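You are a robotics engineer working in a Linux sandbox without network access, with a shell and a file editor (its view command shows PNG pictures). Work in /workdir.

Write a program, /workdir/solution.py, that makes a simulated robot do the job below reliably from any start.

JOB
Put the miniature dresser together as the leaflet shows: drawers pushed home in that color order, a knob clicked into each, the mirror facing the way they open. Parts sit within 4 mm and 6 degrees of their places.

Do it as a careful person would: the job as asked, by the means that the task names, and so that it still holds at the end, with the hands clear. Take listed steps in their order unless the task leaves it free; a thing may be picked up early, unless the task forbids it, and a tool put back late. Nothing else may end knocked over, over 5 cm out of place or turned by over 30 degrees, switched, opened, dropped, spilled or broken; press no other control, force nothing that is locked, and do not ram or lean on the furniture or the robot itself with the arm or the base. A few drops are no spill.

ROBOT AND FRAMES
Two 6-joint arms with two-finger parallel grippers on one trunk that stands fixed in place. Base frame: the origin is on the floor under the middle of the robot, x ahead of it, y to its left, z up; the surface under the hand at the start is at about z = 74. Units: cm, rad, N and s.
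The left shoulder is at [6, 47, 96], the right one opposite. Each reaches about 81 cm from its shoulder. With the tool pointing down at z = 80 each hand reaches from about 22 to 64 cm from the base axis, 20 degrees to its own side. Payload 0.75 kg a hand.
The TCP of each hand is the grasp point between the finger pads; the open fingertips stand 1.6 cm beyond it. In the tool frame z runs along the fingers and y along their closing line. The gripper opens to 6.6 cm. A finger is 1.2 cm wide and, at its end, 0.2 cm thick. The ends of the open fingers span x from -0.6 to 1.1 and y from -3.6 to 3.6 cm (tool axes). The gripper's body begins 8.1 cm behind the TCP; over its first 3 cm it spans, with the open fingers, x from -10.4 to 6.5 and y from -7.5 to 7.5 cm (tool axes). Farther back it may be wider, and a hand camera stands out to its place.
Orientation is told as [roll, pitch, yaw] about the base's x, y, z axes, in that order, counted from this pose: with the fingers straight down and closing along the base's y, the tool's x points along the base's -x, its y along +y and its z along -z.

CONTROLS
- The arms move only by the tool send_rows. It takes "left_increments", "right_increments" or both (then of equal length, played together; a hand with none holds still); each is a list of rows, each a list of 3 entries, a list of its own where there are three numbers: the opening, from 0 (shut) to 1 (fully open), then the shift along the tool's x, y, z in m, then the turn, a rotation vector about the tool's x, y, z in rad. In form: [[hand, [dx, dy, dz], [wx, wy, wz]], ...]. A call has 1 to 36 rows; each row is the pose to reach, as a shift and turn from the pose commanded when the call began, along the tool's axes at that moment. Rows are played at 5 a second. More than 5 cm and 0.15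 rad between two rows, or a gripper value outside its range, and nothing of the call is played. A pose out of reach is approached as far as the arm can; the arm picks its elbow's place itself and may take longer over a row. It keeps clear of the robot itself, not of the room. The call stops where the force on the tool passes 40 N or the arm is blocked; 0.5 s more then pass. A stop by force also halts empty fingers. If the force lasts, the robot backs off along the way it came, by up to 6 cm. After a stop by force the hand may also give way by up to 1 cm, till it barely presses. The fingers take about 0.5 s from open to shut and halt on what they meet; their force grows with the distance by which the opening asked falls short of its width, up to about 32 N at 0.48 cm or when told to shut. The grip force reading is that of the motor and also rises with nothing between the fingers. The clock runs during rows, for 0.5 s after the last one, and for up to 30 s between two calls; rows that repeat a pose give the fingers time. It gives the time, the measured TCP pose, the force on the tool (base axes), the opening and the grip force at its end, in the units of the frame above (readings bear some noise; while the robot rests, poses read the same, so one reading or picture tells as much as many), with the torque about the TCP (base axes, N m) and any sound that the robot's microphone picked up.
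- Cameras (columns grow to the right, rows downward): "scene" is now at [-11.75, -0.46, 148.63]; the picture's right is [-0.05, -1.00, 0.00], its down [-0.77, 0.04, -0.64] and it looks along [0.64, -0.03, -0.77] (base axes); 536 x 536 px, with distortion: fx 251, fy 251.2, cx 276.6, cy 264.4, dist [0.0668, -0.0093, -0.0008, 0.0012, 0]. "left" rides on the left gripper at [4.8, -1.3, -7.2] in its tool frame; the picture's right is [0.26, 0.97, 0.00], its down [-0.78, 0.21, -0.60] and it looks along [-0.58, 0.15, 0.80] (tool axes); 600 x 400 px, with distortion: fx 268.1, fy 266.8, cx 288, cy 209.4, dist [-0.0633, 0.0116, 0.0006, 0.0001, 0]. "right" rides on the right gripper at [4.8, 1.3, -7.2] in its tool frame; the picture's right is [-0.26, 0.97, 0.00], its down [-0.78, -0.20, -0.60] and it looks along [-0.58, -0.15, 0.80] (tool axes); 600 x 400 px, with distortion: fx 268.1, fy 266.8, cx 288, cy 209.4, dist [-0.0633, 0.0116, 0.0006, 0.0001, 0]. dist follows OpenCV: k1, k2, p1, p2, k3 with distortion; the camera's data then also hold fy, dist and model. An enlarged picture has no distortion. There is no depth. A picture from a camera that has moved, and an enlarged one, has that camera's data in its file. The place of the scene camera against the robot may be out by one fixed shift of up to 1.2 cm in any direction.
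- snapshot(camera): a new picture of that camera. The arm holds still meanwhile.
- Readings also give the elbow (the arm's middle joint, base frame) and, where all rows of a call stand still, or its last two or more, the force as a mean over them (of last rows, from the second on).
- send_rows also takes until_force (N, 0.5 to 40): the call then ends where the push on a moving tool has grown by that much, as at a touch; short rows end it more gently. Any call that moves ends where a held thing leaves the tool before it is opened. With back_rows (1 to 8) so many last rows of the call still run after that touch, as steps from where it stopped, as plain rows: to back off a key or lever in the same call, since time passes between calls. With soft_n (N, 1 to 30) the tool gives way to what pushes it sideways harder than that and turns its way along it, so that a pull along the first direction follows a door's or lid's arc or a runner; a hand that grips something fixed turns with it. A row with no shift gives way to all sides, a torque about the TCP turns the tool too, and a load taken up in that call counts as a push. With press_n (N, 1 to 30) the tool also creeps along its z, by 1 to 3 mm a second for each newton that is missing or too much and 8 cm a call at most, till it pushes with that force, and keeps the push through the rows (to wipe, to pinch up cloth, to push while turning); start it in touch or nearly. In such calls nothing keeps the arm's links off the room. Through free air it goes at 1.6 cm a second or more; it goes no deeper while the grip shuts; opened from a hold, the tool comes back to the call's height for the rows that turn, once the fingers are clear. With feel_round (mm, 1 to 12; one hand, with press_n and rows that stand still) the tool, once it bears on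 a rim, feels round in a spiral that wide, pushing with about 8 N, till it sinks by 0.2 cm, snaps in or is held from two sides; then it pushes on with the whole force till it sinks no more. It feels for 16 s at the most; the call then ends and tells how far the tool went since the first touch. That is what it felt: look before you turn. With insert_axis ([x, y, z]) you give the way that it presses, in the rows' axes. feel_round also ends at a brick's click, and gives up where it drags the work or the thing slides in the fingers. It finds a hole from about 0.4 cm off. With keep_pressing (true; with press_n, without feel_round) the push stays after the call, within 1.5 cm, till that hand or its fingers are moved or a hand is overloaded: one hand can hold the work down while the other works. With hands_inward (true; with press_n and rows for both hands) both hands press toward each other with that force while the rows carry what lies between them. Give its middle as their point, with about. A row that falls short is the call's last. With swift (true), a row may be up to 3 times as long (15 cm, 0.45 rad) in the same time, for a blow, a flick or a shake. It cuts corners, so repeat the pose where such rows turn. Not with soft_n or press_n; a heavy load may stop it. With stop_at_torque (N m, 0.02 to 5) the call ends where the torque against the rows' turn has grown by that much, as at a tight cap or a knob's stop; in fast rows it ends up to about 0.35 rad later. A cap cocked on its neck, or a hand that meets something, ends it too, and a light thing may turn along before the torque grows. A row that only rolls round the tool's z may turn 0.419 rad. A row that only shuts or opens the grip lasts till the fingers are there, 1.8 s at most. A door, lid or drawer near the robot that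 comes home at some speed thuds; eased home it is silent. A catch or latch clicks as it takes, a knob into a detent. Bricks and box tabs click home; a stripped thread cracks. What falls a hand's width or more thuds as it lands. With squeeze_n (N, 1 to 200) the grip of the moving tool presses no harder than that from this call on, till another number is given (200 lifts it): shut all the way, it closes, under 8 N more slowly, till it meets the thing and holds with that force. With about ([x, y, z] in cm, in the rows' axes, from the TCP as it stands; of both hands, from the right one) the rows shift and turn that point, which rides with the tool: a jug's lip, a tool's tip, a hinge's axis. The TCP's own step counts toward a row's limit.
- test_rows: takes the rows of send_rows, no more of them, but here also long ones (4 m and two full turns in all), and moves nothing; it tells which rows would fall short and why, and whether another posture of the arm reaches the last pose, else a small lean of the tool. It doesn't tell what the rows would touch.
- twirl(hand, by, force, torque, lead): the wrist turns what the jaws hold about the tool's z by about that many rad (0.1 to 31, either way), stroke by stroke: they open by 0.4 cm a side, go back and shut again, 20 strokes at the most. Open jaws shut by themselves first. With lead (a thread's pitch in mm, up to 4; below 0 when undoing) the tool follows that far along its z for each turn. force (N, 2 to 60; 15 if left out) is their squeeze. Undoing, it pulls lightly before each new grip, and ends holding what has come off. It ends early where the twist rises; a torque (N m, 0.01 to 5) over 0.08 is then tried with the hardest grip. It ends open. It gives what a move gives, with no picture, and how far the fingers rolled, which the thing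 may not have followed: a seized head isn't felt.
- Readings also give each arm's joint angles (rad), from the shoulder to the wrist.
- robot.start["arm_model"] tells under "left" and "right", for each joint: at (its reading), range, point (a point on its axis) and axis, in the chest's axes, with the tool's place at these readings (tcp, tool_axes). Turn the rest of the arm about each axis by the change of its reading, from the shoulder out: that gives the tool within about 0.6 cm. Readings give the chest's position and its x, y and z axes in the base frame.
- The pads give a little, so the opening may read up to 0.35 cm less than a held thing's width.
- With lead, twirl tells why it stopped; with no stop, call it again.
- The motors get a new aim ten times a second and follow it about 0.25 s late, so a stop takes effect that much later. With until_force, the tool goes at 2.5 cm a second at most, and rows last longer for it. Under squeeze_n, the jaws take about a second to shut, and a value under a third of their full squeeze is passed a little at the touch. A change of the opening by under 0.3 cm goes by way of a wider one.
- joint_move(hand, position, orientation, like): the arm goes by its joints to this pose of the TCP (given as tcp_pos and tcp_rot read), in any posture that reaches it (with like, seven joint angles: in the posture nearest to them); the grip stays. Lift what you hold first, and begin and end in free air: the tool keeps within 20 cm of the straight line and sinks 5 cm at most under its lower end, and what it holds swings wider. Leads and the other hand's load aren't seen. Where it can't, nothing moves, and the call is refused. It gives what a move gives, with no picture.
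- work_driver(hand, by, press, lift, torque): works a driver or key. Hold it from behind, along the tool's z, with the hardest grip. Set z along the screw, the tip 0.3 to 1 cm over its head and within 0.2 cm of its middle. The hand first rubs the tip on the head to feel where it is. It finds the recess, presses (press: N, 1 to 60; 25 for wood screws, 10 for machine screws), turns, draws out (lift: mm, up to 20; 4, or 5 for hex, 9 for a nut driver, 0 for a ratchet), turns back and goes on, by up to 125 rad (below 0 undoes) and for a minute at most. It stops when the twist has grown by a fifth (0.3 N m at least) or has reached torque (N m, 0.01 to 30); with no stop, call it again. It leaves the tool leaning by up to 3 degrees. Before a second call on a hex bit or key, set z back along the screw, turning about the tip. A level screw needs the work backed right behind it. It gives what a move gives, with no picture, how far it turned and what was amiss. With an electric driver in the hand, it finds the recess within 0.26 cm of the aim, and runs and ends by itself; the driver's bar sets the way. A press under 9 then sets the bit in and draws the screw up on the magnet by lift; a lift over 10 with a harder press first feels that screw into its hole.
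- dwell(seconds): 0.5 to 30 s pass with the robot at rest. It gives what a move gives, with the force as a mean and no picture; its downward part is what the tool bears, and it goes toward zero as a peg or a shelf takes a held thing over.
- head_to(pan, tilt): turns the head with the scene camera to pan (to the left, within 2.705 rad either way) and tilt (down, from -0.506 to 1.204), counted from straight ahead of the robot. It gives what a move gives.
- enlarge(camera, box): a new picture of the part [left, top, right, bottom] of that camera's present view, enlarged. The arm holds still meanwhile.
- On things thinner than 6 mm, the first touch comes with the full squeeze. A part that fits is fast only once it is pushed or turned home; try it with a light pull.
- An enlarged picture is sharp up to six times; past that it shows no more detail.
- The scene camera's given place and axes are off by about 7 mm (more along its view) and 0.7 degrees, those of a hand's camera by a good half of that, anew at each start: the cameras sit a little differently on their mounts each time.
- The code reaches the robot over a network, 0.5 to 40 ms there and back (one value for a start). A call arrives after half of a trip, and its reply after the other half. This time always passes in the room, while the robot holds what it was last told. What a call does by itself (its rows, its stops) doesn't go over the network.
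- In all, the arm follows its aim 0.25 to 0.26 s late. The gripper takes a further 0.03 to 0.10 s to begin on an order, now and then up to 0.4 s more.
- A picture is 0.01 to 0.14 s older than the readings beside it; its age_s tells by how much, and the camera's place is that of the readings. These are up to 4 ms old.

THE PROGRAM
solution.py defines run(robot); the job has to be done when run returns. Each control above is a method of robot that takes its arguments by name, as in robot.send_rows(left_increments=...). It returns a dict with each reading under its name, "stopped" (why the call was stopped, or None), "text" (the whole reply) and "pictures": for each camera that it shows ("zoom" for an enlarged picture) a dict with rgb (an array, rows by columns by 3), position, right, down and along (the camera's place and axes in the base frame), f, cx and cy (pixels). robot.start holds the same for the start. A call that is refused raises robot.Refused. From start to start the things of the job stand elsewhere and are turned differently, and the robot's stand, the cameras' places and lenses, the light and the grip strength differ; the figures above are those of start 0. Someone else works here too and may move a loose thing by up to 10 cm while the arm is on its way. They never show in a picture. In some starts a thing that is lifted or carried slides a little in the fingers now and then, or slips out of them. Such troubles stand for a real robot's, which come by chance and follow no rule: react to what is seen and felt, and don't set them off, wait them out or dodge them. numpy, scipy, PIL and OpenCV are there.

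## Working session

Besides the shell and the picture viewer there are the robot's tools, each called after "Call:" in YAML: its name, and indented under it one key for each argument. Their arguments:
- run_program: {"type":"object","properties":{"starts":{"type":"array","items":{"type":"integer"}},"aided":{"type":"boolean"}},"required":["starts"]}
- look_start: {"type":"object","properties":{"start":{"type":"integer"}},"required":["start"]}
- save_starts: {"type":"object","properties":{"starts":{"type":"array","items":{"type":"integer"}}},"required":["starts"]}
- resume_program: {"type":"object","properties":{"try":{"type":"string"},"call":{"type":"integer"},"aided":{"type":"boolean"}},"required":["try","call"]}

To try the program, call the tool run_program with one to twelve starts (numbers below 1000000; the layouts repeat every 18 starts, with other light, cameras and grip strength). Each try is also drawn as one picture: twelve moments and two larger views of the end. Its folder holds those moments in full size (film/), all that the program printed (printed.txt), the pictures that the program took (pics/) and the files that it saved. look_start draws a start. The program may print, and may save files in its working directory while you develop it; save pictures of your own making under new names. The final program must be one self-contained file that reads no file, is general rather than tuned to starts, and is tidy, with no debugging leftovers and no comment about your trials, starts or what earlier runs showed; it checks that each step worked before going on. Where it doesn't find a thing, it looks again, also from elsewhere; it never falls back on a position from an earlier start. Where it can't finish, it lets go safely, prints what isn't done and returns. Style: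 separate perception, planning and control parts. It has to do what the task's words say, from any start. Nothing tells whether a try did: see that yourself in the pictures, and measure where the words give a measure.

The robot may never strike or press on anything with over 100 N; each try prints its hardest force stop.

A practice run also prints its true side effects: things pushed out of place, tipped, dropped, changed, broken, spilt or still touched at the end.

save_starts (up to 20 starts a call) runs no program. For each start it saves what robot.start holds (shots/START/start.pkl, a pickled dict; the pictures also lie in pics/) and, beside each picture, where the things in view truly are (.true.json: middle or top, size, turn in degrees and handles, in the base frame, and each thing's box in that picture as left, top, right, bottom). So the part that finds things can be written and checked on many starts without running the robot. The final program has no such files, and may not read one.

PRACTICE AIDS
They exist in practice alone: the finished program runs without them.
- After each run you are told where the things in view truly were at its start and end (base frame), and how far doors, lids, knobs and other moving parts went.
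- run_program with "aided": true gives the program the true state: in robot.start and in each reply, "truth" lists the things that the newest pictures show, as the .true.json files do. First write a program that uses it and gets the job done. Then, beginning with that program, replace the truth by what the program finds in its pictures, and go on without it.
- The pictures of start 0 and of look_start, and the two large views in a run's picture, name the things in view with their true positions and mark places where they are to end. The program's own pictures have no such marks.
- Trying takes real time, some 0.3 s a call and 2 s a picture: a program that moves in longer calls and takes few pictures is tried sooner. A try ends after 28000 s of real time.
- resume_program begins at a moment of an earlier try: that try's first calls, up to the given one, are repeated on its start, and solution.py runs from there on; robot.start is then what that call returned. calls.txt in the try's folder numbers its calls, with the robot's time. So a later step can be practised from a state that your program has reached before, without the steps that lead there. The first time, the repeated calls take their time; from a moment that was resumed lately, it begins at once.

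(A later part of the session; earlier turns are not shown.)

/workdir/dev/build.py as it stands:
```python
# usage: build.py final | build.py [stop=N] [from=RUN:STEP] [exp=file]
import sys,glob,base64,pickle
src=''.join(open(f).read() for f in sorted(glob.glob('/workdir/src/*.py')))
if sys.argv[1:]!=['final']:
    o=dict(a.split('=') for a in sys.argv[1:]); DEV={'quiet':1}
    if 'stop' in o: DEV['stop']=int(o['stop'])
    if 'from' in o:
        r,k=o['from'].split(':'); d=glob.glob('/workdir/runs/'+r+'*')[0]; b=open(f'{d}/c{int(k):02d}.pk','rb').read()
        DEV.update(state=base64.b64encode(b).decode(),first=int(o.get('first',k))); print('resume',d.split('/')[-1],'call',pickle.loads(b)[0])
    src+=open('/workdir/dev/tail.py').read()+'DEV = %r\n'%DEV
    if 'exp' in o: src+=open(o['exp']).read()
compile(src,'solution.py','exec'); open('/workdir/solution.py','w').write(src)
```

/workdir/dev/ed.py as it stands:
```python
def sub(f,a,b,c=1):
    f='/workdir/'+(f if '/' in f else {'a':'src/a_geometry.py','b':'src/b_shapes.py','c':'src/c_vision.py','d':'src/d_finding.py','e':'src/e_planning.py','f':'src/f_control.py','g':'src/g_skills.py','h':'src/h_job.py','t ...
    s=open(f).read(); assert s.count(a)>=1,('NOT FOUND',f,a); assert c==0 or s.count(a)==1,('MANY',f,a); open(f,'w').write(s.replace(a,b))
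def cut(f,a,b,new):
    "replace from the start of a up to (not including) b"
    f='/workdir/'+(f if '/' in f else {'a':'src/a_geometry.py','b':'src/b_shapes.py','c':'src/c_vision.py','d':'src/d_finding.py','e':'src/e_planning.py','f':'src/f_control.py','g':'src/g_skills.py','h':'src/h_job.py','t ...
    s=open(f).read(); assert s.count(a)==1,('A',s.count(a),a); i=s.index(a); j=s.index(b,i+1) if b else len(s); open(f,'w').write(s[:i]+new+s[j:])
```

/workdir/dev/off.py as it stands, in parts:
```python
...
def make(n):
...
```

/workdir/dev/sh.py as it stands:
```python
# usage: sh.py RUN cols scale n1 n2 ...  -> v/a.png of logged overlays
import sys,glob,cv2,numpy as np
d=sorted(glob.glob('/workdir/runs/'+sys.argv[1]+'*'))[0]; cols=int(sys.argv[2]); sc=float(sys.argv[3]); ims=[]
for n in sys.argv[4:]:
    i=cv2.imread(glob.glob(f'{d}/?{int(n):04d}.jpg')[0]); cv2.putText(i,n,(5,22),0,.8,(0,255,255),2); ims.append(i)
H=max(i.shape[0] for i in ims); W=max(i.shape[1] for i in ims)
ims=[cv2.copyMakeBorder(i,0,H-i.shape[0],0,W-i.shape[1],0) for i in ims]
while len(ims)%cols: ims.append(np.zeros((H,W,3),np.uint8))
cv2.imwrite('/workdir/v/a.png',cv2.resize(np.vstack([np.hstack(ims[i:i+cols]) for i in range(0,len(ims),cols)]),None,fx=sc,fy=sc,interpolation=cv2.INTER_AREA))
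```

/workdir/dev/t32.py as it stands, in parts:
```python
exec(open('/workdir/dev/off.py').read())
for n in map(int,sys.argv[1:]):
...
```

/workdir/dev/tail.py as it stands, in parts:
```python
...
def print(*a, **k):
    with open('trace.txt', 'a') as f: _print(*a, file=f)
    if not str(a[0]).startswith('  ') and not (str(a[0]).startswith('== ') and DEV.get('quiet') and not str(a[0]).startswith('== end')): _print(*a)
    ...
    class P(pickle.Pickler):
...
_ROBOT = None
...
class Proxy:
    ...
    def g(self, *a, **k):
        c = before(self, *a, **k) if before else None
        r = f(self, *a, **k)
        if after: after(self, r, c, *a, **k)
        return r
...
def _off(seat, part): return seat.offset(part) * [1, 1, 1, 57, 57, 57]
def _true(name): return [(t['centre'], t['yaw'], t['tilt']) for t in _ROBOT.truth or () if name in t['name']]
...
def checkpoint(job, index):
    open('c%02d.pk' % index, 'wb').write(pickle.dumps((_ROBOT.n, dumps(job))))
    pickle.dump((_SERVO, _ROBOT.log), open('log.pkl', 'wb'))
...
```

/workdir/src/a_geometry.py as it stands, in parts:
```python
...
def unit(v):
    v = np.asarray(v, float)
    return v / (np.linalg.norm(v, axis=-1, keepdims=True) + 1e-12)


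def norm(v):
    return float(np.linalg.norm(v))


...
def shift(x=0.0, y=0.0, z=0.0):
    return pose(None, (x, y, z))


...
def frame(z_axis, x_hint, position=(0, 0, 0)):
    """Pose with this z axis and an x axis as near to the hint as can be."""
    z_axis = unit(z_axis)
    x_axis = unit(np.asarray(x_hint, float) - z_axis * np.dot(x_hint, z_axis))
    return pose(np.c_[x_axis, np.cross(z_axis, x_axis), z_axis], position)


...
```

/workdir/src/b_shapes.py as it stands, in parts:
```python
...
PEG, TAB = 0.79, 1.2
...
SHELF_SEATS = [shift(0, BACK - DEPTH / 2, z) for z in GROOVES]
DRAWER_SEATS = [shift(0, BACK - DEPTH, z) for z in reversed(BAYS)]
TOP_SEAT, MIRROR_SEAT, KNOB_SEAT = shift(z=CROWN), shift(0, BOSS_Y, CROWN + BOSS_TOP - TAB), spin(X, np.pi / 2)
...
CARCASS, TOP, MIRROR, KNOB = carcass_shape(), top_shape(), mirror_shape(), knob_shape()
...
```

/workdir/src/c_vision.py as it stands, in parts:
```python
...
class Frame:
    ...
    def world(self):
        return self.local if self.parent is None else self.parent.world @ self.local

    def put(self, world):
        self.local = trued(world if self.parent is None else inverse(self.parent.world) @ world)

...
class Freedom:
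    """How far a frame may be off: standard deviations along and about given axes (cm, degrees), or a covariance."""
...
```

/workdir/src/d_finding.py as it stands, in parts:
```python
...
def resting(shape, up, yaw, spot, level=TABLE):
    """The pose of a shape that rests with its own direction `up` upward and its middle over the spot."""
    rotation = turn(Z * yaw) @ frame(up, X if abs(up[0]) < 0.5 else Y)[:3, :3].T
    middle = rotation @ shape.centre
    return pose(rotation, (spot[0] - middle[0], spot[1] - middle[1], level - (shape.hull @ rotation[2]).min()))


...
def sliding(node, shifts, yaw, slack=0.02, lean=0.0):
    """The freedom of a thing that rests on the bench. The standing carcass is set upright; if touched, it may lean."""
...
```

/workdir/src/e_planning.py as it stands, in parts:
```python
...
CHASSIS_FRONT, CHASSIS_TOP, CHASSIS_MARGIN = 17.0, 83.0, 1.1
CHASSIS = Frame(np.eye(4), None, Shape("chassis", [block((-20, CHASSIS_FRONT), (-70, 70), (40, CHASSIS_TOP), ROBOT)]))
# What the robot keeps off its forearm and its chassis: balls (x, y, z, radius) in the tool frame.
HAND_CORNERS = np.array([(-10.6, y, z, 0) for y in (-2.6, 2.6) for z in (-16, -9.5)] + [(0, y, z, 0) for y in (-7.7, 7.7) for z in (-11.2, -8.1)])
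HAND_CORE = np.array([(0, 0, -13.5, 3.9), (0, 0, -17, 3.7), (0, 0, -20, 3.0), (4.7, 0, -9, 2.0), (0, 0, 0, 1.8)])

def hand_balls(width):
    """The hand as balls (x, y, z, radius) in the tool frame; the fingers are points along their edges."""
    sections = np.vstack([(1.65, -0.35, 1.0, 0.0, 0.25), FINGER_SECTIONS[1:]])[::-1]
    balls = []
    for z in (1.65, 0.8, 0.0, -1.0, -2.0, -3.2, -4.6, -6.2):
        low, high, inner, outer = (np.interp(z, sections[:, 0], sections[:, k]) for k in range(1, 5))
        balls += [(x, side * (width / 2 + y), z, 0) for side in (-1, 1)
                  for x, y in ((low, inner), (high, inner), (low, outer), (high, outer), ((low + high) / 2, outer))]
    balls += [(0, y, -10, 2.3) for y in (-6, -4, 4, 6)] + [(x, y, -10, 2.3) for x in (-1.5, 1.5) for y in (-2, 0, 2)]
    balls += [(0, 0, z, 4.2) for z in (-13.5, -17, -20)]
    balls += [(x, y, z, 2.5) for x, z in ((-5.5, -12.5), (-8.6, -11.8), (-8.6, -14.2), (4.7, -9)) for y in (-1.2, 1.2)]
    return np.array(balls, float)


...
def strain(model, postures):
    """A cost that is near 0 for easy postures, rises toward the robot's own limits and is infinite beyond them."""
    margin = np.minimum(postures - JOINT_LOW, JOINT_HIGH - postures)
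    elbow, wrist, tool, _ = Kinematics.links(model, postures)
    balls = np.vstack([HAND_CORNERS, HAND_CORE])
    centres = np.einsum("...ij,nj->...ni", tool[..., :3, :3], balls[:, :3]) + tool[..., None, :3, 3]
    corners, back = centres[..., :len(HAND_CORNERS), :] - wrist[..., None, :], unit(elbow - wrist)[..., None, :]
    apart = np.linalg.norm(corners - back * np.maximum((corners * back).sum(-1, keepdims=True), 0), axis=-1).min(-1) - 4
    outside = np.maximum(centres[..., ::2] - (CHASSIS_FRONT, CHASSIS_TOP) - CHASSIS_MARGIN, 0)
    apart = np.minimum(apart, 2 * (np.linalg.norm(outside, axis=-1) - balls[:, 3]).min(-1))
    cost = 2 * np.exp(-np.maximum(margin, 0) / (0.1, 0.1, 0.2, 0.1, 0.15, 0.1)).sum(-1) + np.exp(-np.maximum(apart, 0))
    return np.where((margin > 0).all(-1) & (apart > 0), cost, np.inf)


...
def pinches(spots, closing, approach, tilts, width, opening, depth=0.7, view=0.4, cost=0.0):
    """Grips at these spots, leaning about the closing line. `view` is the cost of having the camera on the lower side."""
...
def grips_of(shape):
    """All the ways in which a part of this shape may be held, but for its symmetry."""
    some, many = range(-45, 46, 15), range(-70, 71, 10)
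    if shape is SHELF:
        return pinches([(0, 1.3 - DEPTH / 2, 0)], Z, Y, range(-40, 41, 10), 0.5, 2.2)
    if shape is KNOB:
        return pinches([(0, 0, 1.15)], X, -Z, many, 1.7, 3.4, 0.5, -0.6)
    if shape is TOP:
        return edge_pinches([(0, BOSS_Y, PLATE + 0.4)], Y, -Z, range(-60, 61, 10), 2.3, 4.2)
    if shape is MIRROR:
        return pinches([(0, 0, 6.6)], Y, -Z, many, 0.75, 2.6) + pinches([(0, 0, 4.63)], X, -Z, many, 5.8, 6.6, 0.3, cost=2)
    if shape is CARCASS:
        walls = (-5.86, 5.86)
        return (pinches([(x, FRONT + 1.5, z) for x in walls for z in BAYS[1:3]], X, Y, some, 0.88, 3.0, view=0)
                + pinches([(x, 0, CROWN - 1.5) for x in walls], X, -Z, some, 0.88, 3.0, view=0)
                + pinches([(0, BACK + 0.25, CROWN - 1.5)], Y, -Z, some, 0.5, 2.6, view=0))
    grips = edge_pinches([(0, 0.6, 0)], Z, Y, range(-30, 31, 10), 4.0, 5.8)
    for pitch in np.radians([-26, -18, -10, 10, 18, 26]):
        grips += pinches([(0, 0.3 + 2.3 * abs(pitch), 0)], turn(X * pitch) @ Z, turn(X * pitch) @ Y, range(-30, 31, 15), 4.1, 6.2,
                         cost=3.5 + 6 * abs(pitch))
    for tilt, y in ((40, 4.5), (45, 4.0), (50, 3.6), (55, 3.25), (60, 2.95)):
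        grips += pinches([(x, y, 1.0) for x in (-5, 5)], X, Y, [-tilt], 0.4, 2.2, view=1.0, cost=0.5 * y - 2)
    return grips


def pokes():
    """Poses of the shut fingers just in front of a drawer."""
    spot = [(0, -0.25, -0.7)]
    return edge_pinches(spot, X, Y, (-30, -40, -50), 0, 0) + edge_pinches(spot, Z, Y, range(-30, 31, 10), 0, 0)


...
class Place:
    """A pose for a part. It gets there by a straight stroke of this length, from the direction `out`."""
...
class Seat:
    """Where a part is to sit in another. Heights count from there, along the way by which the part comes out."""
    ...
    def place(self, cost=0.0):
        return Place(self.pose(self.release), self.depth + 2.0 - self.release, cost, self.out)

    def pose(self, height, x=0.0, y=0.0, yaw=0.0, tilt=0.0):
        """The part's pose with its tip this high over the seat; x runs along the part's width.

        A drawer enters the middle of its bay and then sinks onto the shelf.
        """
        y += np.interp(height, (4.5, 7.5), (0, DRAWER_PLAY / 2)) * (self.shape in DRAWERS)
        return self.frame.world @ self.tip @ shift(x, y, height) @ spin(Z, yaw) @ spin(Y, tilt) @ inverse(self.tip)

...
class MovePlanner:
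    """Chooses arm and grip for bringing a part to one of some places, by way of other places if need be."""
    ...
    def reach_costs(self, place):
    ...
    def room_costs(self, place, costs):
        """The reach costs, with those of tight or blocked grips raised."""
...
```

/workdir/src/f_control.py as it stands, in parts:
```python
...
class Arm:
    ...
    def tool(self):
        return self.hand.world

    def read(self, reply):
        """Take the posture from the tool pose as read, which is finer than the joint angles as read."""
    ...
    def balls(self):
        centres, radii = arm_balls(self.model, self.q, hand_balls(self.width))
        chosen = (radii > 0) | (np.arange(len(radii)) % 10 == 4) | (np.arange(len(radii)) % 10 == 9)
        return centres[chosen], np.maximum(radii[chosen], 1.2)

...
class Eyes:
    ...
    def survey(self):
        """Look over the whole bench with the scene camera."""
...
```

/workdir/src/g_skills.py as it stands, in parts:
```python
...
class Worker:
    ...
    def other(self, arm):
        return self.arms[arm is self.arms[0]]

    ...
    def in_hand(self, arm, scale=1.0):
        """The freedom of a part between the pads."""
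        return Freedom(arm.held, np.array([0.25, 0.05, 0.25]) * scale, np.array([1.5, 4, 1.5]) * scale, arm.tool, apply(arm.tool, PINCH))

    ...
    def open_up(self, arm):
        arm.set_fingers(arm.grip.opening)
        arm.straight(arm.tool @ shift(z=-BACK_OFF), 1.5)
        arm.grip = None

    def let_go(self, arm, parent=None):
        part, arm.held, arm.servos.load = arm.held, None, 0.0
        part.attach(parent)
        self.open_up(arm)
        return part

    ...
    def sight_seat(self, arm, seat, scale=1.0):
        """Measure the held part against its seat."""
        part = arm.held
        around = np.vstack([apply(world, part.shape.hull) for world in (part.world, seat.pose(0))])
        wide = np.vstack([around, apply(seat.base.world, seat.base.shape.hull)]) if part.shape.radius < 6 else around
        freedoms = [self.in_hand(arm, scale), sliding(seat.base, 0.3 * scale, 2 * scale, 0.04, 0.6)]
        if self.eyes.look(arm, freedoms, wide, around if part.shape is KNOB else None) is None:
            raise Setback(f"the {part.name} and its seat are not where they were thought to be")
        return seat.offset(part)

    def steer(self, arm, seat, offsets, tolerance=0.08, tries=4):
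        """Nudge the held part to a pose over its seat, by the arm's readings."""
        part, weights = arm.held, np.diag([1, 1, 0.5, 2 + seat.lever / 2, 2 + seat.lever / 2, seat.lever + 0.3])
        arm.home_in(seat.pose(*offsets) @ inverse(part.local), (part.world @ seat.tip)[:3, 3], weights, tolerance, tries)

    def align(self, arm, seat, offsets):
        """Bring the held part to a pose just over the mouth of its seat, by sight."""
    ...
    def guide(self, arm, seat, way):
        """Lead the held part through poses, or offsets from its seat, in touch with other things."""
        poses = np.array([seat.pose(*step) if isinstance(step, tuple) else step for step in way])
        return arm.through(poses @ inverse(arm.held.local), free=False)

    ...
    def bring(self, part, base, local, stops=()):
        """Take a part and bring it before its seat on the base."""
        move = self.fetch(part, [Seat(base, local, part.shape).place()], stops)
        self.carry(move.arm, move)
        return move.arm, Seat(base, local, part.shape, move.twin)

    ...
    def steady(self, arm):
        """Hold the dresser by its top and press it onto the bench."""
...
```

```bash
cd /workdir && cat > /tmp/e1.py <<'EOF'
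exec(open('/workdir/dev/ed.py').read())
cut('e','# What the robot keeps off its forearm','def hand_balls','''# What the robot keeps off its forearm, and what it keeps off its chassis: balls (x, y, z, radius) in the tool frame.
HAND_CORNERS = np.array([(-10.6, y, z, 0) for y in (-2.6, 2.6) for z in (-16, -10)] + [(0, y, -11.2, 0) for y in (-7.7, 7.7)])
HAND_BULK = np.array([(x, y, z, 0.5) for x, z in ((-10, -9.8), (-10, -11.4), (-10, -13), (-7, -15)) for y in (-2, 2)]
                     + [(0, y, z, 0.5) for y in (-7.2, 7.2) for z in (-8.5, -10.7)]
                     + [(0, 0, z, radius) for z, radius in ((0, 1.8), (-4.5, 2.6), (-13.5, 3.9), (-17, 3.7), (-20, 3.0))] + [(4.7, 0, -9, 1.5)])


''')
cut('e','''    balls = np.vstack([HAND_CORNERS, HAND_CORE])''','''    cost = 2 * np.exp(-np.maximum(margin''','''    corners, bulk = (np.einsum("...ij,nj->...ni", tool[..., :3, :3], balls[:, :3]) + tool[..., None, :3, 3] for balls in (HAND_CORNERS, HAND_BULK))
    corners, back = corners - wrist[..., None, :], unit(elbow - wrist)[..., None, :]
    apart = np.linalg.norm(corners - back * np.maximum((corners * back).sum(-1, keepdims=True), 0), axis=-1).min(-1) - 4
    outside = np.maximum(bulk[..., ::2] - (CHASSIS_FRONT, CHASSIS_TOP) - CHASSIS_MARGIN, 0)
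    apart = np.minimum(apart, 2 * (np.linalg.norm(outside, axis=-1) - HAND_BULK[:, 3]).min(-1))
''')
EOF
python /tmp/e1.py; python dev/t40.py | sed -n '/----/,$p'; echo; (timeout 500 python dev/t32.py 0 1 2 3 4 5 6 7 8 > /tmp/o1 2>&1 & timeout 500 python dev/t32.py 9 10 11 12 13 14 15 16 17 > /tmp/o2 2>&1; wait); cat /tmp/o1 /tmp/o2
```

```text
----
down(16, 0) 0.5; down(18, 0) 0.5; down(20, 0) 1.9; g2(23, 20) 0.5; g2(26, 20) 0.4; g2(29, 20) 0.5; g2(32, 20) 9.9; g2(35, 20) -2.9; g2(38, 20) -2.9; camleft(26, 0) 0.4; camleft(29, 0) 0.4; camleft(32, 0) 0.4; camleft(35, 0) 0.5; camleft(38, 0) 0.8; camleft(26, 15) 0.4; camleft(29, 15) 0.4; camleft(32, 15) 0.6; camleft(35, 15) 1.0; camleft(38, 15) 1.1; camup(26, 15) 0.2; camup(29, 15) 0.2; camup(32, 15) -0.3; camup(35, 15) 1.0; camup(38, 15) 1.2; camdown(26, 0) 0.1; camdown(29, 0) 3.7; camdown(32, 0) 0.5; camdown(35, 0) 0.7; camdown(38, 0) 0.8; camdown(26, 15) 0.1; camdown(29, 15) 3.8; camdown(32, 15) 0.6; camdown(35, 15) 1.0; camdown(38, 15) 1.2; 
0 site [24.  0.] | c l fp60 x1 G1 -0 hi | g l fp60 x1 G2 50 lo | t l fp60 x2 G2 60 lo FAIL no way to move the blue
    [34. 16. 78.] start [57 33  2  1] goal [0 0 6 0] stops [60 60 53 38] moves 0 15s
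1 site [24. -2.] | c l fp60 x2 G1 -0 lo | g l fp60 x2 G2 60 lo | t l fp60 x1 G2 50 hi FAIL no way to move the blue
    [40. 15. 78.] start [66 37  1  0] goal [0 0 6 0] stops [60 60 54 37] moves 0 18s
2 site [24.  0.] clr:cream clr:green | c l fp60 x1 G1 -0 lo | g r fp60 x1 G2 55 lo | t l fp60 x2 G2 50 hi FAIL no way to move the blue
    [36. 15. 78.] start [66 32  3  0] goal [0 0 6 0] stops [60 60 49 20] moves 0 18s
3 site [28.  0.] clr:cream clr:teal | c r fp60 x1 G1 -0 lo | g l fp60 x1 G1 18 hi | t l fp60 x2 G2 55 hi | b l fp60 x1 G2 45 lo 15s
4 site [24.  2.] clr:cream | c l fp60 x1 G1 -0 lo | g l fp60 x2 G2 50 lo | t l fp60 x1 G2 55 lo FAIL no way to move the blue
    [36. 17. 78.] start [68 29  4  0] goal [0 0 6 0] stops [60 60 57 41] moves 0 14s
5 site [24.  2.] clr:blue | c l fp60 x1 G1 -0 lo | g l fp60 x1 G1 17 lo | t l fp60 x2 G2 60 lo FAIL no way to move the blue
    [42. 26. 78.] start [71 64 14 14] goal [0 0 6 0] stops [60 60 56 39] moves 0 15s
6 site [24.  0.] clr:cream | c l fp60 x1 G1 -0 lo | g l fp60 x2 G2 50 lo | t l fp60 x2 G2 60 lo FAIL no way to move the blue
    [50. 31. 78.] start [47 30 13  0] goal [0 0 6 0] stops [60 60 51 22] moves 0 18s
7 site [24.  0.] clr:cream | c l fp60 x1 G1 -0 lo | g l fp60 x1 G1 17 hi | t l fp60 x2 G2 50 lo FAIL no way to move the blue
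    [38. 19. 78.] start [55 44 11  0] goal [0 0 6 0] stops [60 60 56 39] moves 0 16s
8 site [24. 11.] clr:cream clr:blue | c l fp60 x1 G1 -0 hi | g l fp60 x2 G2 55 lo | t l fp60 x2 G2 55 lo FAIL no way to move the blue
    [26. -6. 78.] start [42 28  0  0] goal [0 0 6 0] stops [60 60 36 11] moves 0 22s
9 site [24. -3.] | c l fp60 x1 G1 -0 lo | g l fp60 x2 G2 60 lo | t l fp60 x2 G2 55 lo FAIL no way to move the blue
    [37. 12. 78.] start [72 34  0  0] goal [0 0 6 0] stops [60 60 56 35] moves 0 18s
10 site [28.  2.] clr:cream clr:blue | c l fp60 x1 G1 -0 lo | g l fp60 x1 G2 60 lo | t l fp60 x2 G2 60 lo | b r fp60 x1 G2 45 lo 16s
11 site [28.  2.] | c l fp60 x1 G1 -0 lo | g l fp60 x2 G2 60 lo | t l fp60 x2 G2 60 lo | b l fp60 x2 G2 45 lo 13s
12 site [28.  2.] clr:blue | c l fp60 x1 G1 -0 lo | g l fp60 x1 G2 55 lo | t l fp60 x1 G2 60 lo | b l fp60 x1 G2 45 lo 17s
13 site [28.  7.] clr:green | c l fp60 x1 G1 -0 lo | g l fp60 x2 G2 60 lo | t l fp60 x2 G2 60 lo | b l fp60 x2 G2 45 lo 13s
14 site [24.  7.] | c l fp60 x1 G1 -0 hi | g l fp60 x2 G2 60 lo | t l fp60 x1 G2 50 hi FAIL no way to move the blue
    [36. 20. 78.] start [67 19 14 12] goal [0 0 6 0] stops [60 60 59 39] moves 0 13s
15 site [28.  2.] clr:blue | c l fp60 x1 G1 -0 lo | g l fp60 x1 G2 55 lo | t l fp60 x2 G2 50 lo | b l fp60 x2 G2 45 lo 16s
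16 site [24.  0.] FAIL no way to move the cream
    [53.  4. 78.] start [18  0  7  0] goal [44 44 14 12] stops 0 moves 0 3s
17 site [28.  5.] clr:blue | c l fp60 x1 G1 -0 lo | g l fp60 x2 G2 60 lo | t l fp60 x1 G2 60 lo | b l fp60 x2 G2 45 lo 13s
```

```bash
cd /workdir && cat > dev/t41.py <<'EOF'
exec(open('/workdir/dev/off.py').read())
job=make(int(sys.argv[1])); S=job.scene; W=job.worker
S.known=[S.bench,S.sill,S.rack,S.holder,S.carcass,*S.shelves]; S.clutter=[]
for s,l in zip(S.shelves,SHELF_SEATS): s.parent,s.local=S.carcass,l
def cost(part,place,grips=None):
    part.parent=None; part.put(shift(30,30,150)); P=MovePlanner(S,W.arms,part,grips)
    c=(P.room_costs(place,P.reach_costs(place)).min(-1)+[g.cost for g in P.grips]).min(-1)
    return '/'.join('%3.1f'%v if v<9.9 else ' - ' for v in c)
print('sill',S.sill.world[0,3]); print('x y yaw: top | drawers | poke | knobs | steady mirror')
base=list(S.known)
for y in (0,8):
  for yaw in (-20,0,20):
    for x in (38,40,42,44,46):
        S.known=list(base); S.carcass.put(resting(CARCASS,Z,np.radians(yaw-90),(x,y))); o='%d %d %3d: '%(x,y,yaw)
        o+=cost(S.top,Seat(S.carcass,TOP_SEAT,TOP).place())+' | '; S.top.parent,S.top.local=S.carcass,TOP_SEAT; S.known.append(S.top)
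        for k,(d,l) in enumerate(zip(S.drawers,DRAWER_SEATS)):
            st=Seat(S.carcass,l,d.shape)
            if k!=0: o+=cost(d,st.place())+' '
            if k==3: o+='| '+cost(d,Place(st.pose(0),8,0,st.out),pokes())+' | '
            d.parent,d.local=S.carcass,l; S.known.append(d)
        for k in (0,3): o+=cost(S.knobs[0],Seat(S.drawers[k],KNOB_SEAT,KNOB).place(),pinches([(0,0,1.15)],X,-Z,range(-40,41,10),1.7,3.4,.5,-.6))+' '
        o+='| '+cost(S.mirror,Seat(S.carcass,MIRROR_SEAT,MIRROR).place())
        print(o)
EOF
python dev/t41.py 0
```

```text
sill 57.480000000000004
x y yaw: top | drawers | poke | knobs | steady mirror
38 0 -20: 0.6/0.6 | 0.4/0.5 0.5/0.5  - / -  |  - / -  | 0.7/1.0 2.5/3.2 | 0.7/0.6
40 0 -20: 0.7/0.6 | 0.4/0.5 0.5/0.5 1.3/ -  |  - / -  | 0.6/1.0 1.9/2.0 | 0.8/0.6
42 0 -20: 0.8/0.6 | 0.5/0.5 0.5/0.5 1.4/2.1 |  - / -  | 0.6/1.0 1.7/2.0 | 1.1/0.6
44 0 -20: 1.1/0.6 | 0.5/0.5 0.5/0.5 1.2/1.3 | 0.8/2.6 | 0.6/1.0 1.7/2.1 | 1.4/0.6
46 0 -20: 1.4/0.6 | 0.2/0.6 0.5/0.5 1.2/1.3 | 0.8/3.0 | 0.6/1.0 1.1/1.5 | 1.8/0.6
38 0   0: 0.4/0.4 | 0.4/0.4 0.4/0.4  - / -  |  - / -  | 0.7/0.7  - / -  | 0.5/0.5
40 0   0: 0.4/0.4 | 0.4/0.4 0.4/0.4  - / -  |  - / -  | 0.7/0.7 2.0/2.0 | 0.5/0.5
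42 0   0: 0.5/0.5 | 0.4/0.4 0.4/0.4 1.6/1.6 |  - / -  | 0.6/0.6 1.9/1.9 | 0.6/0.6
44 0   0: 0.6/0.6 | 0.4/0.4 0.4/0.4 1.1/1.1 | 1.7/1.7 | 0.6/0.6 1.7/1.7 | 0.7/0.7
46 0   0: 0.7/0.7 | 0.4/0.4 0.4/0.4 1.1/1.1 | 0.8/0.8 | 0.6/0.6 1.5/1.5 | 0.8/0.8
38 0  20: 0.6/0.6 | 0.5/0.4 0.5/0.5  - / -  |  - / -  | 1.0/0.7 3.2/2.5 | 0.6/0.7
40 0  20: 0.6/0.7 | 0.5/0.4 0.5/0.5  - /1.3 |  - / -  | 1.0/0.6 2.0/1.9 | 0.6/0.9
42 0  20: 0.5/0.8 | 0.5/0.5 0.5/0.5 2.1/1.4 |  - / -  | 1.0/0.6 2.0/1.7 | 0.5/1.1
44 0  20: 0.6/1.1 | 0.5/0.5 0.5/0.5 1.3/1.2 | 2.5/0.8 | 1.0/0.6 2.0/1.7 | 0.6/1.4
46 0  20: 0.6/1.4 | 0.6/0.2 0.5/0.5 1.2/1.2 | 3.0/0.8 | 1.0/0.6 1.5/1.2 | 0.6/1.8
38 8 -20: 0.3/1.0 | 0.5/6.5 0.5/2.1  - / -  |  - / -  | 0.7/1.6 2.7/ -  | 0.4/1.0
40 8 -20: 0.4/1.0 | 0.5/6.5 0.5/2.6 1.5/ -  |  - / -  | 0.7/1.6 1.9/ -  | 0.5/0.9
42 8 -20: 0.4/0.9 | 0.5/6.5 0.5/ -  1.5/ -  |  - / -  | 0.7/1.6 1.9/4.0 | 0.6/0.9
44 8 -20: 0.5/0.9 | 0.5/6.5 0.5/ -  1.3/ -  | 0.9/ -  | 0.7/1.6 1.7/3.6 | 0.8/1.0
46 8 -20: 0.7/0.9 | 0.3/3.4 0.5/ -  1.3/ -  | 0.9/ -  | 0.6/1.7 1.2/3.6 | 1.0/1.1
38 8   0: 0.2/0.7 | 0.4/0.5 0.4/0.5  - / -  |  - / -  | 0.7/0.8  - / -  | 0.3/0.8
40 8   0: 0.3/0.8 | 0.4/0.5 0.4/0.5  - / -  |  - / -  | 0.7/0.8 1.9/2.1 | 0.3/0.9
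42 8   0: 0.3/0.9 | 0.4/0.5 0.4/0.5 1.6/1.6 |  - / -  | 0.6/0.8 1.8/2.0 | 0.3/1.0
44 8   0: 0.3/1.0 | 0.4/0.5 0.4/0.5 1.1/1.2 | 1.7/2.5 | 0.6/0.9 1.7/2.0 | 0.4/1.2
46 8   0: 0.4/1.2 | 0.4/0.6 0.5/0.6 1.1/1.3 | 0.7/2.5 | 0.6/0.9 1.5/1.6 | 0.5/1.4
38 8  20: 0.4/1.2 | 0.4/0.4 0.4/0.5  - / -  |  - / -  | 0.8/0.6 2.4/2.2 | 0.3/1.4
40 8  20: 0.4/1.4 | 0.4/0.5 0.4/0.5 1.4/1.3 |  - / -  | 0.7/0.6 1.9/2.0 | 0.3/1.7
42 8  20: 0.3/2.1 | 0.4/0.5 0.4/0.5 1.3/1.2 |  - / -  | 0.7/0.6 1.8/1.7 | 0.3/3.0
44 8  20: 0.4/ -  | 0.4/0.4 0.4/0.5 1.1/1.3 | 0.8/0.8 | 0.7/0.6 1.8/1.8 | 0.3/3.1
46 8  20: 0.4/ -  | 0.4/0.1 0.4/0.5 1.1/1.3 | 0.8/0.8 | 0.7/0.6 1.2/1.2 | 0.4/3.2
```

```bash
cd /workdir && cat > /tmp/e1.py <<'EOF'
exec(open('/workdir/dev/ed.py').read())
sub('e','''        return pinches([(0, 0, 1.15)], X, -Z, many, 1.7, 3.4, 0.5, -0.6)''','''        return pinches([(0, 0, 1.25)], X, -Z, [*many, -150, -135, -120, 120, 135, 150], 1.7, 3.4, 0.45, -0.6)''')
sub('g','''        freedoms = [self.in_hand(arm, scale), sliding(seat.base, 0.3 * scale, 2 * scale, 0.04, 0.6)]
''','''        freedoms = [self.in_hand(arm, scale), sliding(seat.base, 0.3 * scale, 2 * scale, 0.04, 0.6)]
        if seat.frame.parent is not seat.base:
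            freedoms.append(Freedom(seat.frame.parent, (0.08, 0.08, 0.04), 0.3, seat.base.world))
''')
EOF
python /tmp/e1.py; cat > dev/x41.py <<'EOF'
def tk(tag,arm,seat):
    r=arm.reply; print('  ',tag,'#%d'%_ROBOT.n,_off(seat,arm.held),r[arm.side+'_ft_force'],{k:v for k,v in r.items() if not k.startswith(('left','right','chest','head','t','pictures','stopped'))})
def tr():
    print('   TRUE',[t for t in _true('copper knob') if t[0][2]>79],_true('cream drawer'),_true('dresser top'))
def experiment(job):
    W,S=job.worker,job.scene; d=S.drawers[0]
    knob=min(S.knobs,key=lambda k:norm(k.world[:2,3]-(28,-29)))
    arm,seat=W.bring(knob,d,KNOB_SEAT); helper=W.other(arm)
    W.steady(helper); tr(); checkpoint(job,50)
    W.align(arm,seat,(PEG+.45,)); tr()
    W.sight_seat(arm,seat,.3); checkpoint(job,51)
    for h in (PEG+.2,PEG-.05): W.steer(arm,seat,(h,),.05,2)
    W.sight_seat(arm,seat,.3); tr()
    for h in (.4,.1,-.2,-.5,-.8,-1.1):
        W.guide(arm,seat,[(h+.15,),(h,)]); tk('push %.1f'%h,arm,seat)
        if h in (.1,-.5,-1.1):
            with suppress(Setback): W.sight_seat(arm,seat,.4)
            tr()
    W.guide(arm,seat,[(0,)]); W.let_go(arm,d); W.open_up(helper); W.survey(); tr()
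EOF
python dev/build.py from=020_start1:9 exp=dev/x41.py
```

```text
resume 020_start1 call 300
```

Call:
resume_program:
  try: "020_start1"
  call: 300
  aided: true

```text
start 1: the program ran to its end; ended at 517 s after 52 calls; force stops 0; side effects: none; picture: runs/023_start1/film.png
truly, at the start (base frame, cm): miniature dresser middle [49.8, -2.2, 85.7], turned -90.0 degrees; shelf board middle [40.0, -18.7, 78.6], turned -90.0 degrees; shelf board middle [46.0, -18.7, 78.6], turned -90.0 degrees; shelf board middle [52.0, -18.7, 78.6], turned -90.0 degrees; dresser top middle [49.4, -32.7, 75.2], turned -2.0 degrees; oval mirror middle [34.0, -18.7, 78.3], turned -90.0 degrees; blue drawer middle [40.3, 14.9, 78.4], turned -176.0 degrees; teal drawer middle [48.6, 23.1, 78.4], turned -8.0 degrees; green drawer middle [33.3, 26.4, 78.4], turned -172.0 degrees; cream drawer middle [53.3, 12.2, 78.4], turned -102.0 degrees; copper knob middle [27.9, -29.1, 75.4], turned 157.0 degrees; copper knob middle [36.3, -40.7, 75.4], turned -108.0 degrees; copper knob middle [36.4, -0.9, 75.4], turned -36.0 degrees; copper knob middle [29.0, -16.3, 75.4], turned 127.0 degrees; leaflet middle [64.1, 13.8, 99.5], turned -90.0 degrees; door key middle [36.3, 37.5, 77.5], turned -90.0 degrees
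truly, at the end (base frame, cm): miniature dresser middle [38.0, -2.1, 85.7], turned -90.0 degrees; shelf board middle [37.7, -2.1, 82.7], turned 90.0 degrees; shelf board middle [37.7, -2.1, 87.4], turned -90.0 degrees; shelf board middle [37.7, -2.1, 92.1], turned -90.0 degrees; dresser top middle [37.9, -2.2, 97.8], turned -90.0 degrees; oval mirror middle [34.0, -18.7, 78.3], turned -90.0 degrees; blue drawer middle [40.3, 14.9, 78.4], turned -176.0 degrees; teal drawer middle [48.6, 23.1, 78.4], turned -8.0 degrees; green drawer middle [33.3, 26.4, 78.4], turned -172.0 degrees; cream drawer middle [37.7, -2.1, 94.4], turned -90.0 degrees; copper knob middle [32.7, -2.0, 94.4], turned 90.0 degrees; copper knob middle [36.3, -40.7, 75.4], turned -108.0 degrees; copper knob middle [37.5, -30.8, 75.8], turned 55.0 degrees; copper knob middle [29.0, -16.3, 75.4], turned 127.0 degrees; door key middle [36.3, 37.5, 77.5], turned -90.0 degrees; thumb nut middle [33.0, 44.0, 74.8], turned 90.0 degrees
== end #352 t=517 real=133
```

```bash
cd /workdir && cat runs/023_start1/trace.txt | cut -c1-220; ls runs/023_start1/*.jpg | xargs -n1 basename | tr '\n' ' '
```

```text
   plan knob right last=True from [ 28. -30.  77.] along [-0.16  0.07 -0.98] to [31. -3. 94.] along [ 0.98  0.07 -0.16] cam [ 0.18 -0.38  0.91] 0.7s
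   #302 look r 0.79/267 hand 0.22 0.8 | knob q0.85 0.03 0.1  2.7s 
   #305 fingers (0,) -> 1.55
   #309 look l 0.88/318 hand 0.11 0.2 | carcass q0.84 0.03 0.1  1.5s 
   #312 fingers (0,) -> 2.34
   TRUE [([29.7, -2.3, 94.2], 90.0, 89)] [([37.6, -2.3, 94.4], -90.0, 90)] [([37.8, -2.3, 97.8], -90.0, 0)]
   #315 look r 0.85/340 0.88/487 hand 0.22 0.5 | knob q0.78 0.19 1.5 | carcass q0.84 0.13 0.6 | cream q0.90 0.07 0.4  4.4s 
        seen [ 0.1  -0.3   2.84  0.21 -1.06  0.53]
   #316 guide [ 0.06 -0.01  1.31 -0.12  0.26  0.24] [-0.1, 10.1, -5.5] w1.55
   #317 steer [ 0.02 -0.07  1.3  -0.32  0.25 -0.12] [-0.4, 9.2, -4.3] w1.55
   #319 look r 0.82/313 0.86/391 hand 0.14 0.2 | knob q0.78 0.01 0.0 | carcass q0.85 0.08 0.4 | cream q0.90 0.03 0.1  2.7s 
        seen [-0.11  0.04  1.33 -0.24  0.42 -0.44]
   #323 steer [-0.   -0.08  1.24 -0.8   0.85 -0.03] [1.5, 9.9, -4.4] w1.55
   TRUE [([31.3, -2.3, 94.4], 93.0, 89)] [([37.6, -2.3, 94.4], -90.0, 90)] [([37.8, -2.3, 97.8], -90.0, 0)]
   #325 look r 0.84/287 0.86/377 hand 0.02 0.1 | knob q0.78 0.01 0.1 | carcass q0.86 0.06 0.3 | cream q0.91 0.01 0.0  3.0s 
        seen [ 0.02 -0.08  1.22 -0.82  0.82 -0.14]
   #327 steer [-0.07  0.07  0.98 -0.62  1.14 -0.08] [-0.1, 7.9, -5.4] w1.55
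   #328 steer [-0.    0.01  0.74 -0.78  1.14  0.37] [-0.2, 9.0, -4.9] w1.55
   #330 look r 0.84/277 0.87/358 hand 0.03 0.1 | knob q0.80 0.02 0.1 | carcass q0.87 0.07 0.3 | cream q0.89 0.00 0.1  2.9s 
        seen [ 0.02 -0.    0.73 -0.62  1.22  0.31]
   TRUE [([31.8, -2.4, 94.5], 93.0, 89)] [([37.6, -2.3, 94.4], -90.0, 90)] [([37.8, -2.3, 97.8], -90.0, 0)]
   #331 guide [-0.04 -0.06  0.47 -0.07  0.36  0.38] [-2.2, -7.5, 2.3] w1.55
   push 0.4 #331 [-0.04 -0.06  0.47 -0.07  0.36  0.38] [-2.2, -7.5, 2.3] {}
   #332 guide [-0.03 -0.1   0.16 -0.15  0.19 -0.12] [-1.6, -4.8, 2.0] w1.55
   push 0.1 #332 [-0.03 -0.1   0.16 -0.15  0.19 -0.12] [-1.6, -4.8, 2.0] {}
   #334 look r 0.83/278 0.85/348 hand 0.01 0.1 | knob q0.78 0.01 0.2 | carcass q0.86 0.07 0.3 | cream q0.87 0.03 0.1  2.9s 
        seen [-0.02 -0.07  0.16  0.16  0.17 -0.19]
   TRUE [([32.4, -2.2, 94.4], 91.0, 89)] [([37.6, -2.3, 94.4], -90.0, 90)] [([37.8, -2.3, 97.8], -90.0, 0)]
   #335 guide [-0.09 -0.12  0.02 -0.1   0.26  0.16] [-2.2, -1.7, -4.5] w1.55
   push -0.2 #335 [-0.09 -0.12  0.02 -0.1   0.26  0.16] [-2.2, -1.7, -4.5] {}
   #336 guide [-0.15 -0.15 -0.03 -0.26  0.28  0.1 ] [-3.4, -2.0, -4.9] w1.55
   push -0.5 #336 [-0.15 -0.15 -0.03 -0.26  0.28  0.1 ] [-3.4, -2.0, -4.9] {}
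   #338 look r 0.86/289 0.85/344 hand 0.03 0.1 | knob q0.76 0.01 0.0 | carcass q0.87 0.07 0.4 | cream q0.84 0.12 0.2  3.0s 
        seen [-0.03 -0.11  0.01 -0.13  0.53 -0.12]
   TRUE [([32.5, -2.1, 94.4], 92.0, 89)] [([37.7, -2.2, 94.4], -90.0, 90)] [([37.8, -2.2, 97.8], -90.0, 0)]
   #339 TEXT heard: snap
   #339 guide [-0.12 -0.12 -0.16 -0.3   0.56 -0.05] [-7.1, -14.9, 2.6] w1.55
   push -0.8 #339 [-0.12 -0.12 -0.16 -0.3   0.56 -0.05] [-7.1, -14.9, 2.6] {'heard': 'snap'}
   #340 guide [-0.15 -0.11 -0.22 -0.32  0.49 -0.03] [-8.6, -15.0, 3.1] w1.55
   push -1.1 #340 [-0.15 -0.11 -0.22 -0.32  0.49 -0.03] [-8.6, -15.0, 3.1] {}
   #342 look r 0.85/274 0.85/334 hand 0.01 0.1 | knob q0.73 0.02 0.9 | carcass q0.87 0.13 0.6 | cream q0.87 0.07 0.1  2.7s 
        seen [ 0.   -0.05 -0.07  0.8   0.64 -0.17]
   TRUE [([32.8, -2.0, 94.5], 91.0, 90)] [([37.8, -2.0, 94.4], -90.0, 90)] [([38.0, -2.2, 97.8], -90.0, 0)]
   #343 guide [ 0.02 -0.02 -0.04  0.   -0.05  0.06] [0.8, 0.8, -5.9] w1.55
   #344 fingers (3.4,) -> 3.37
   #346 fingers (4.2,) -> 4.22
   #352 survey missing [] moved [] 3.4s
   TRUE [([32.7, -2.0, 94.4], 90.0, 90)] [([37.7, -2.1, 94.4], -90.0, 90)] [([37.9, -2.2, 97.8], -90.0, 0)]
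== end #352 t=517 real=133
l0302.jpg l0309.jpg l0315.jpg l0319.jpg l0325.jpg l0330.jpg l0334.jpg l0338.jpg l0342.jpg s0352.jpg 
```

```bash
cd /workdir && python dev/sh.py 023_start1 2 0.9 325 342
```

```text
(no output)
```

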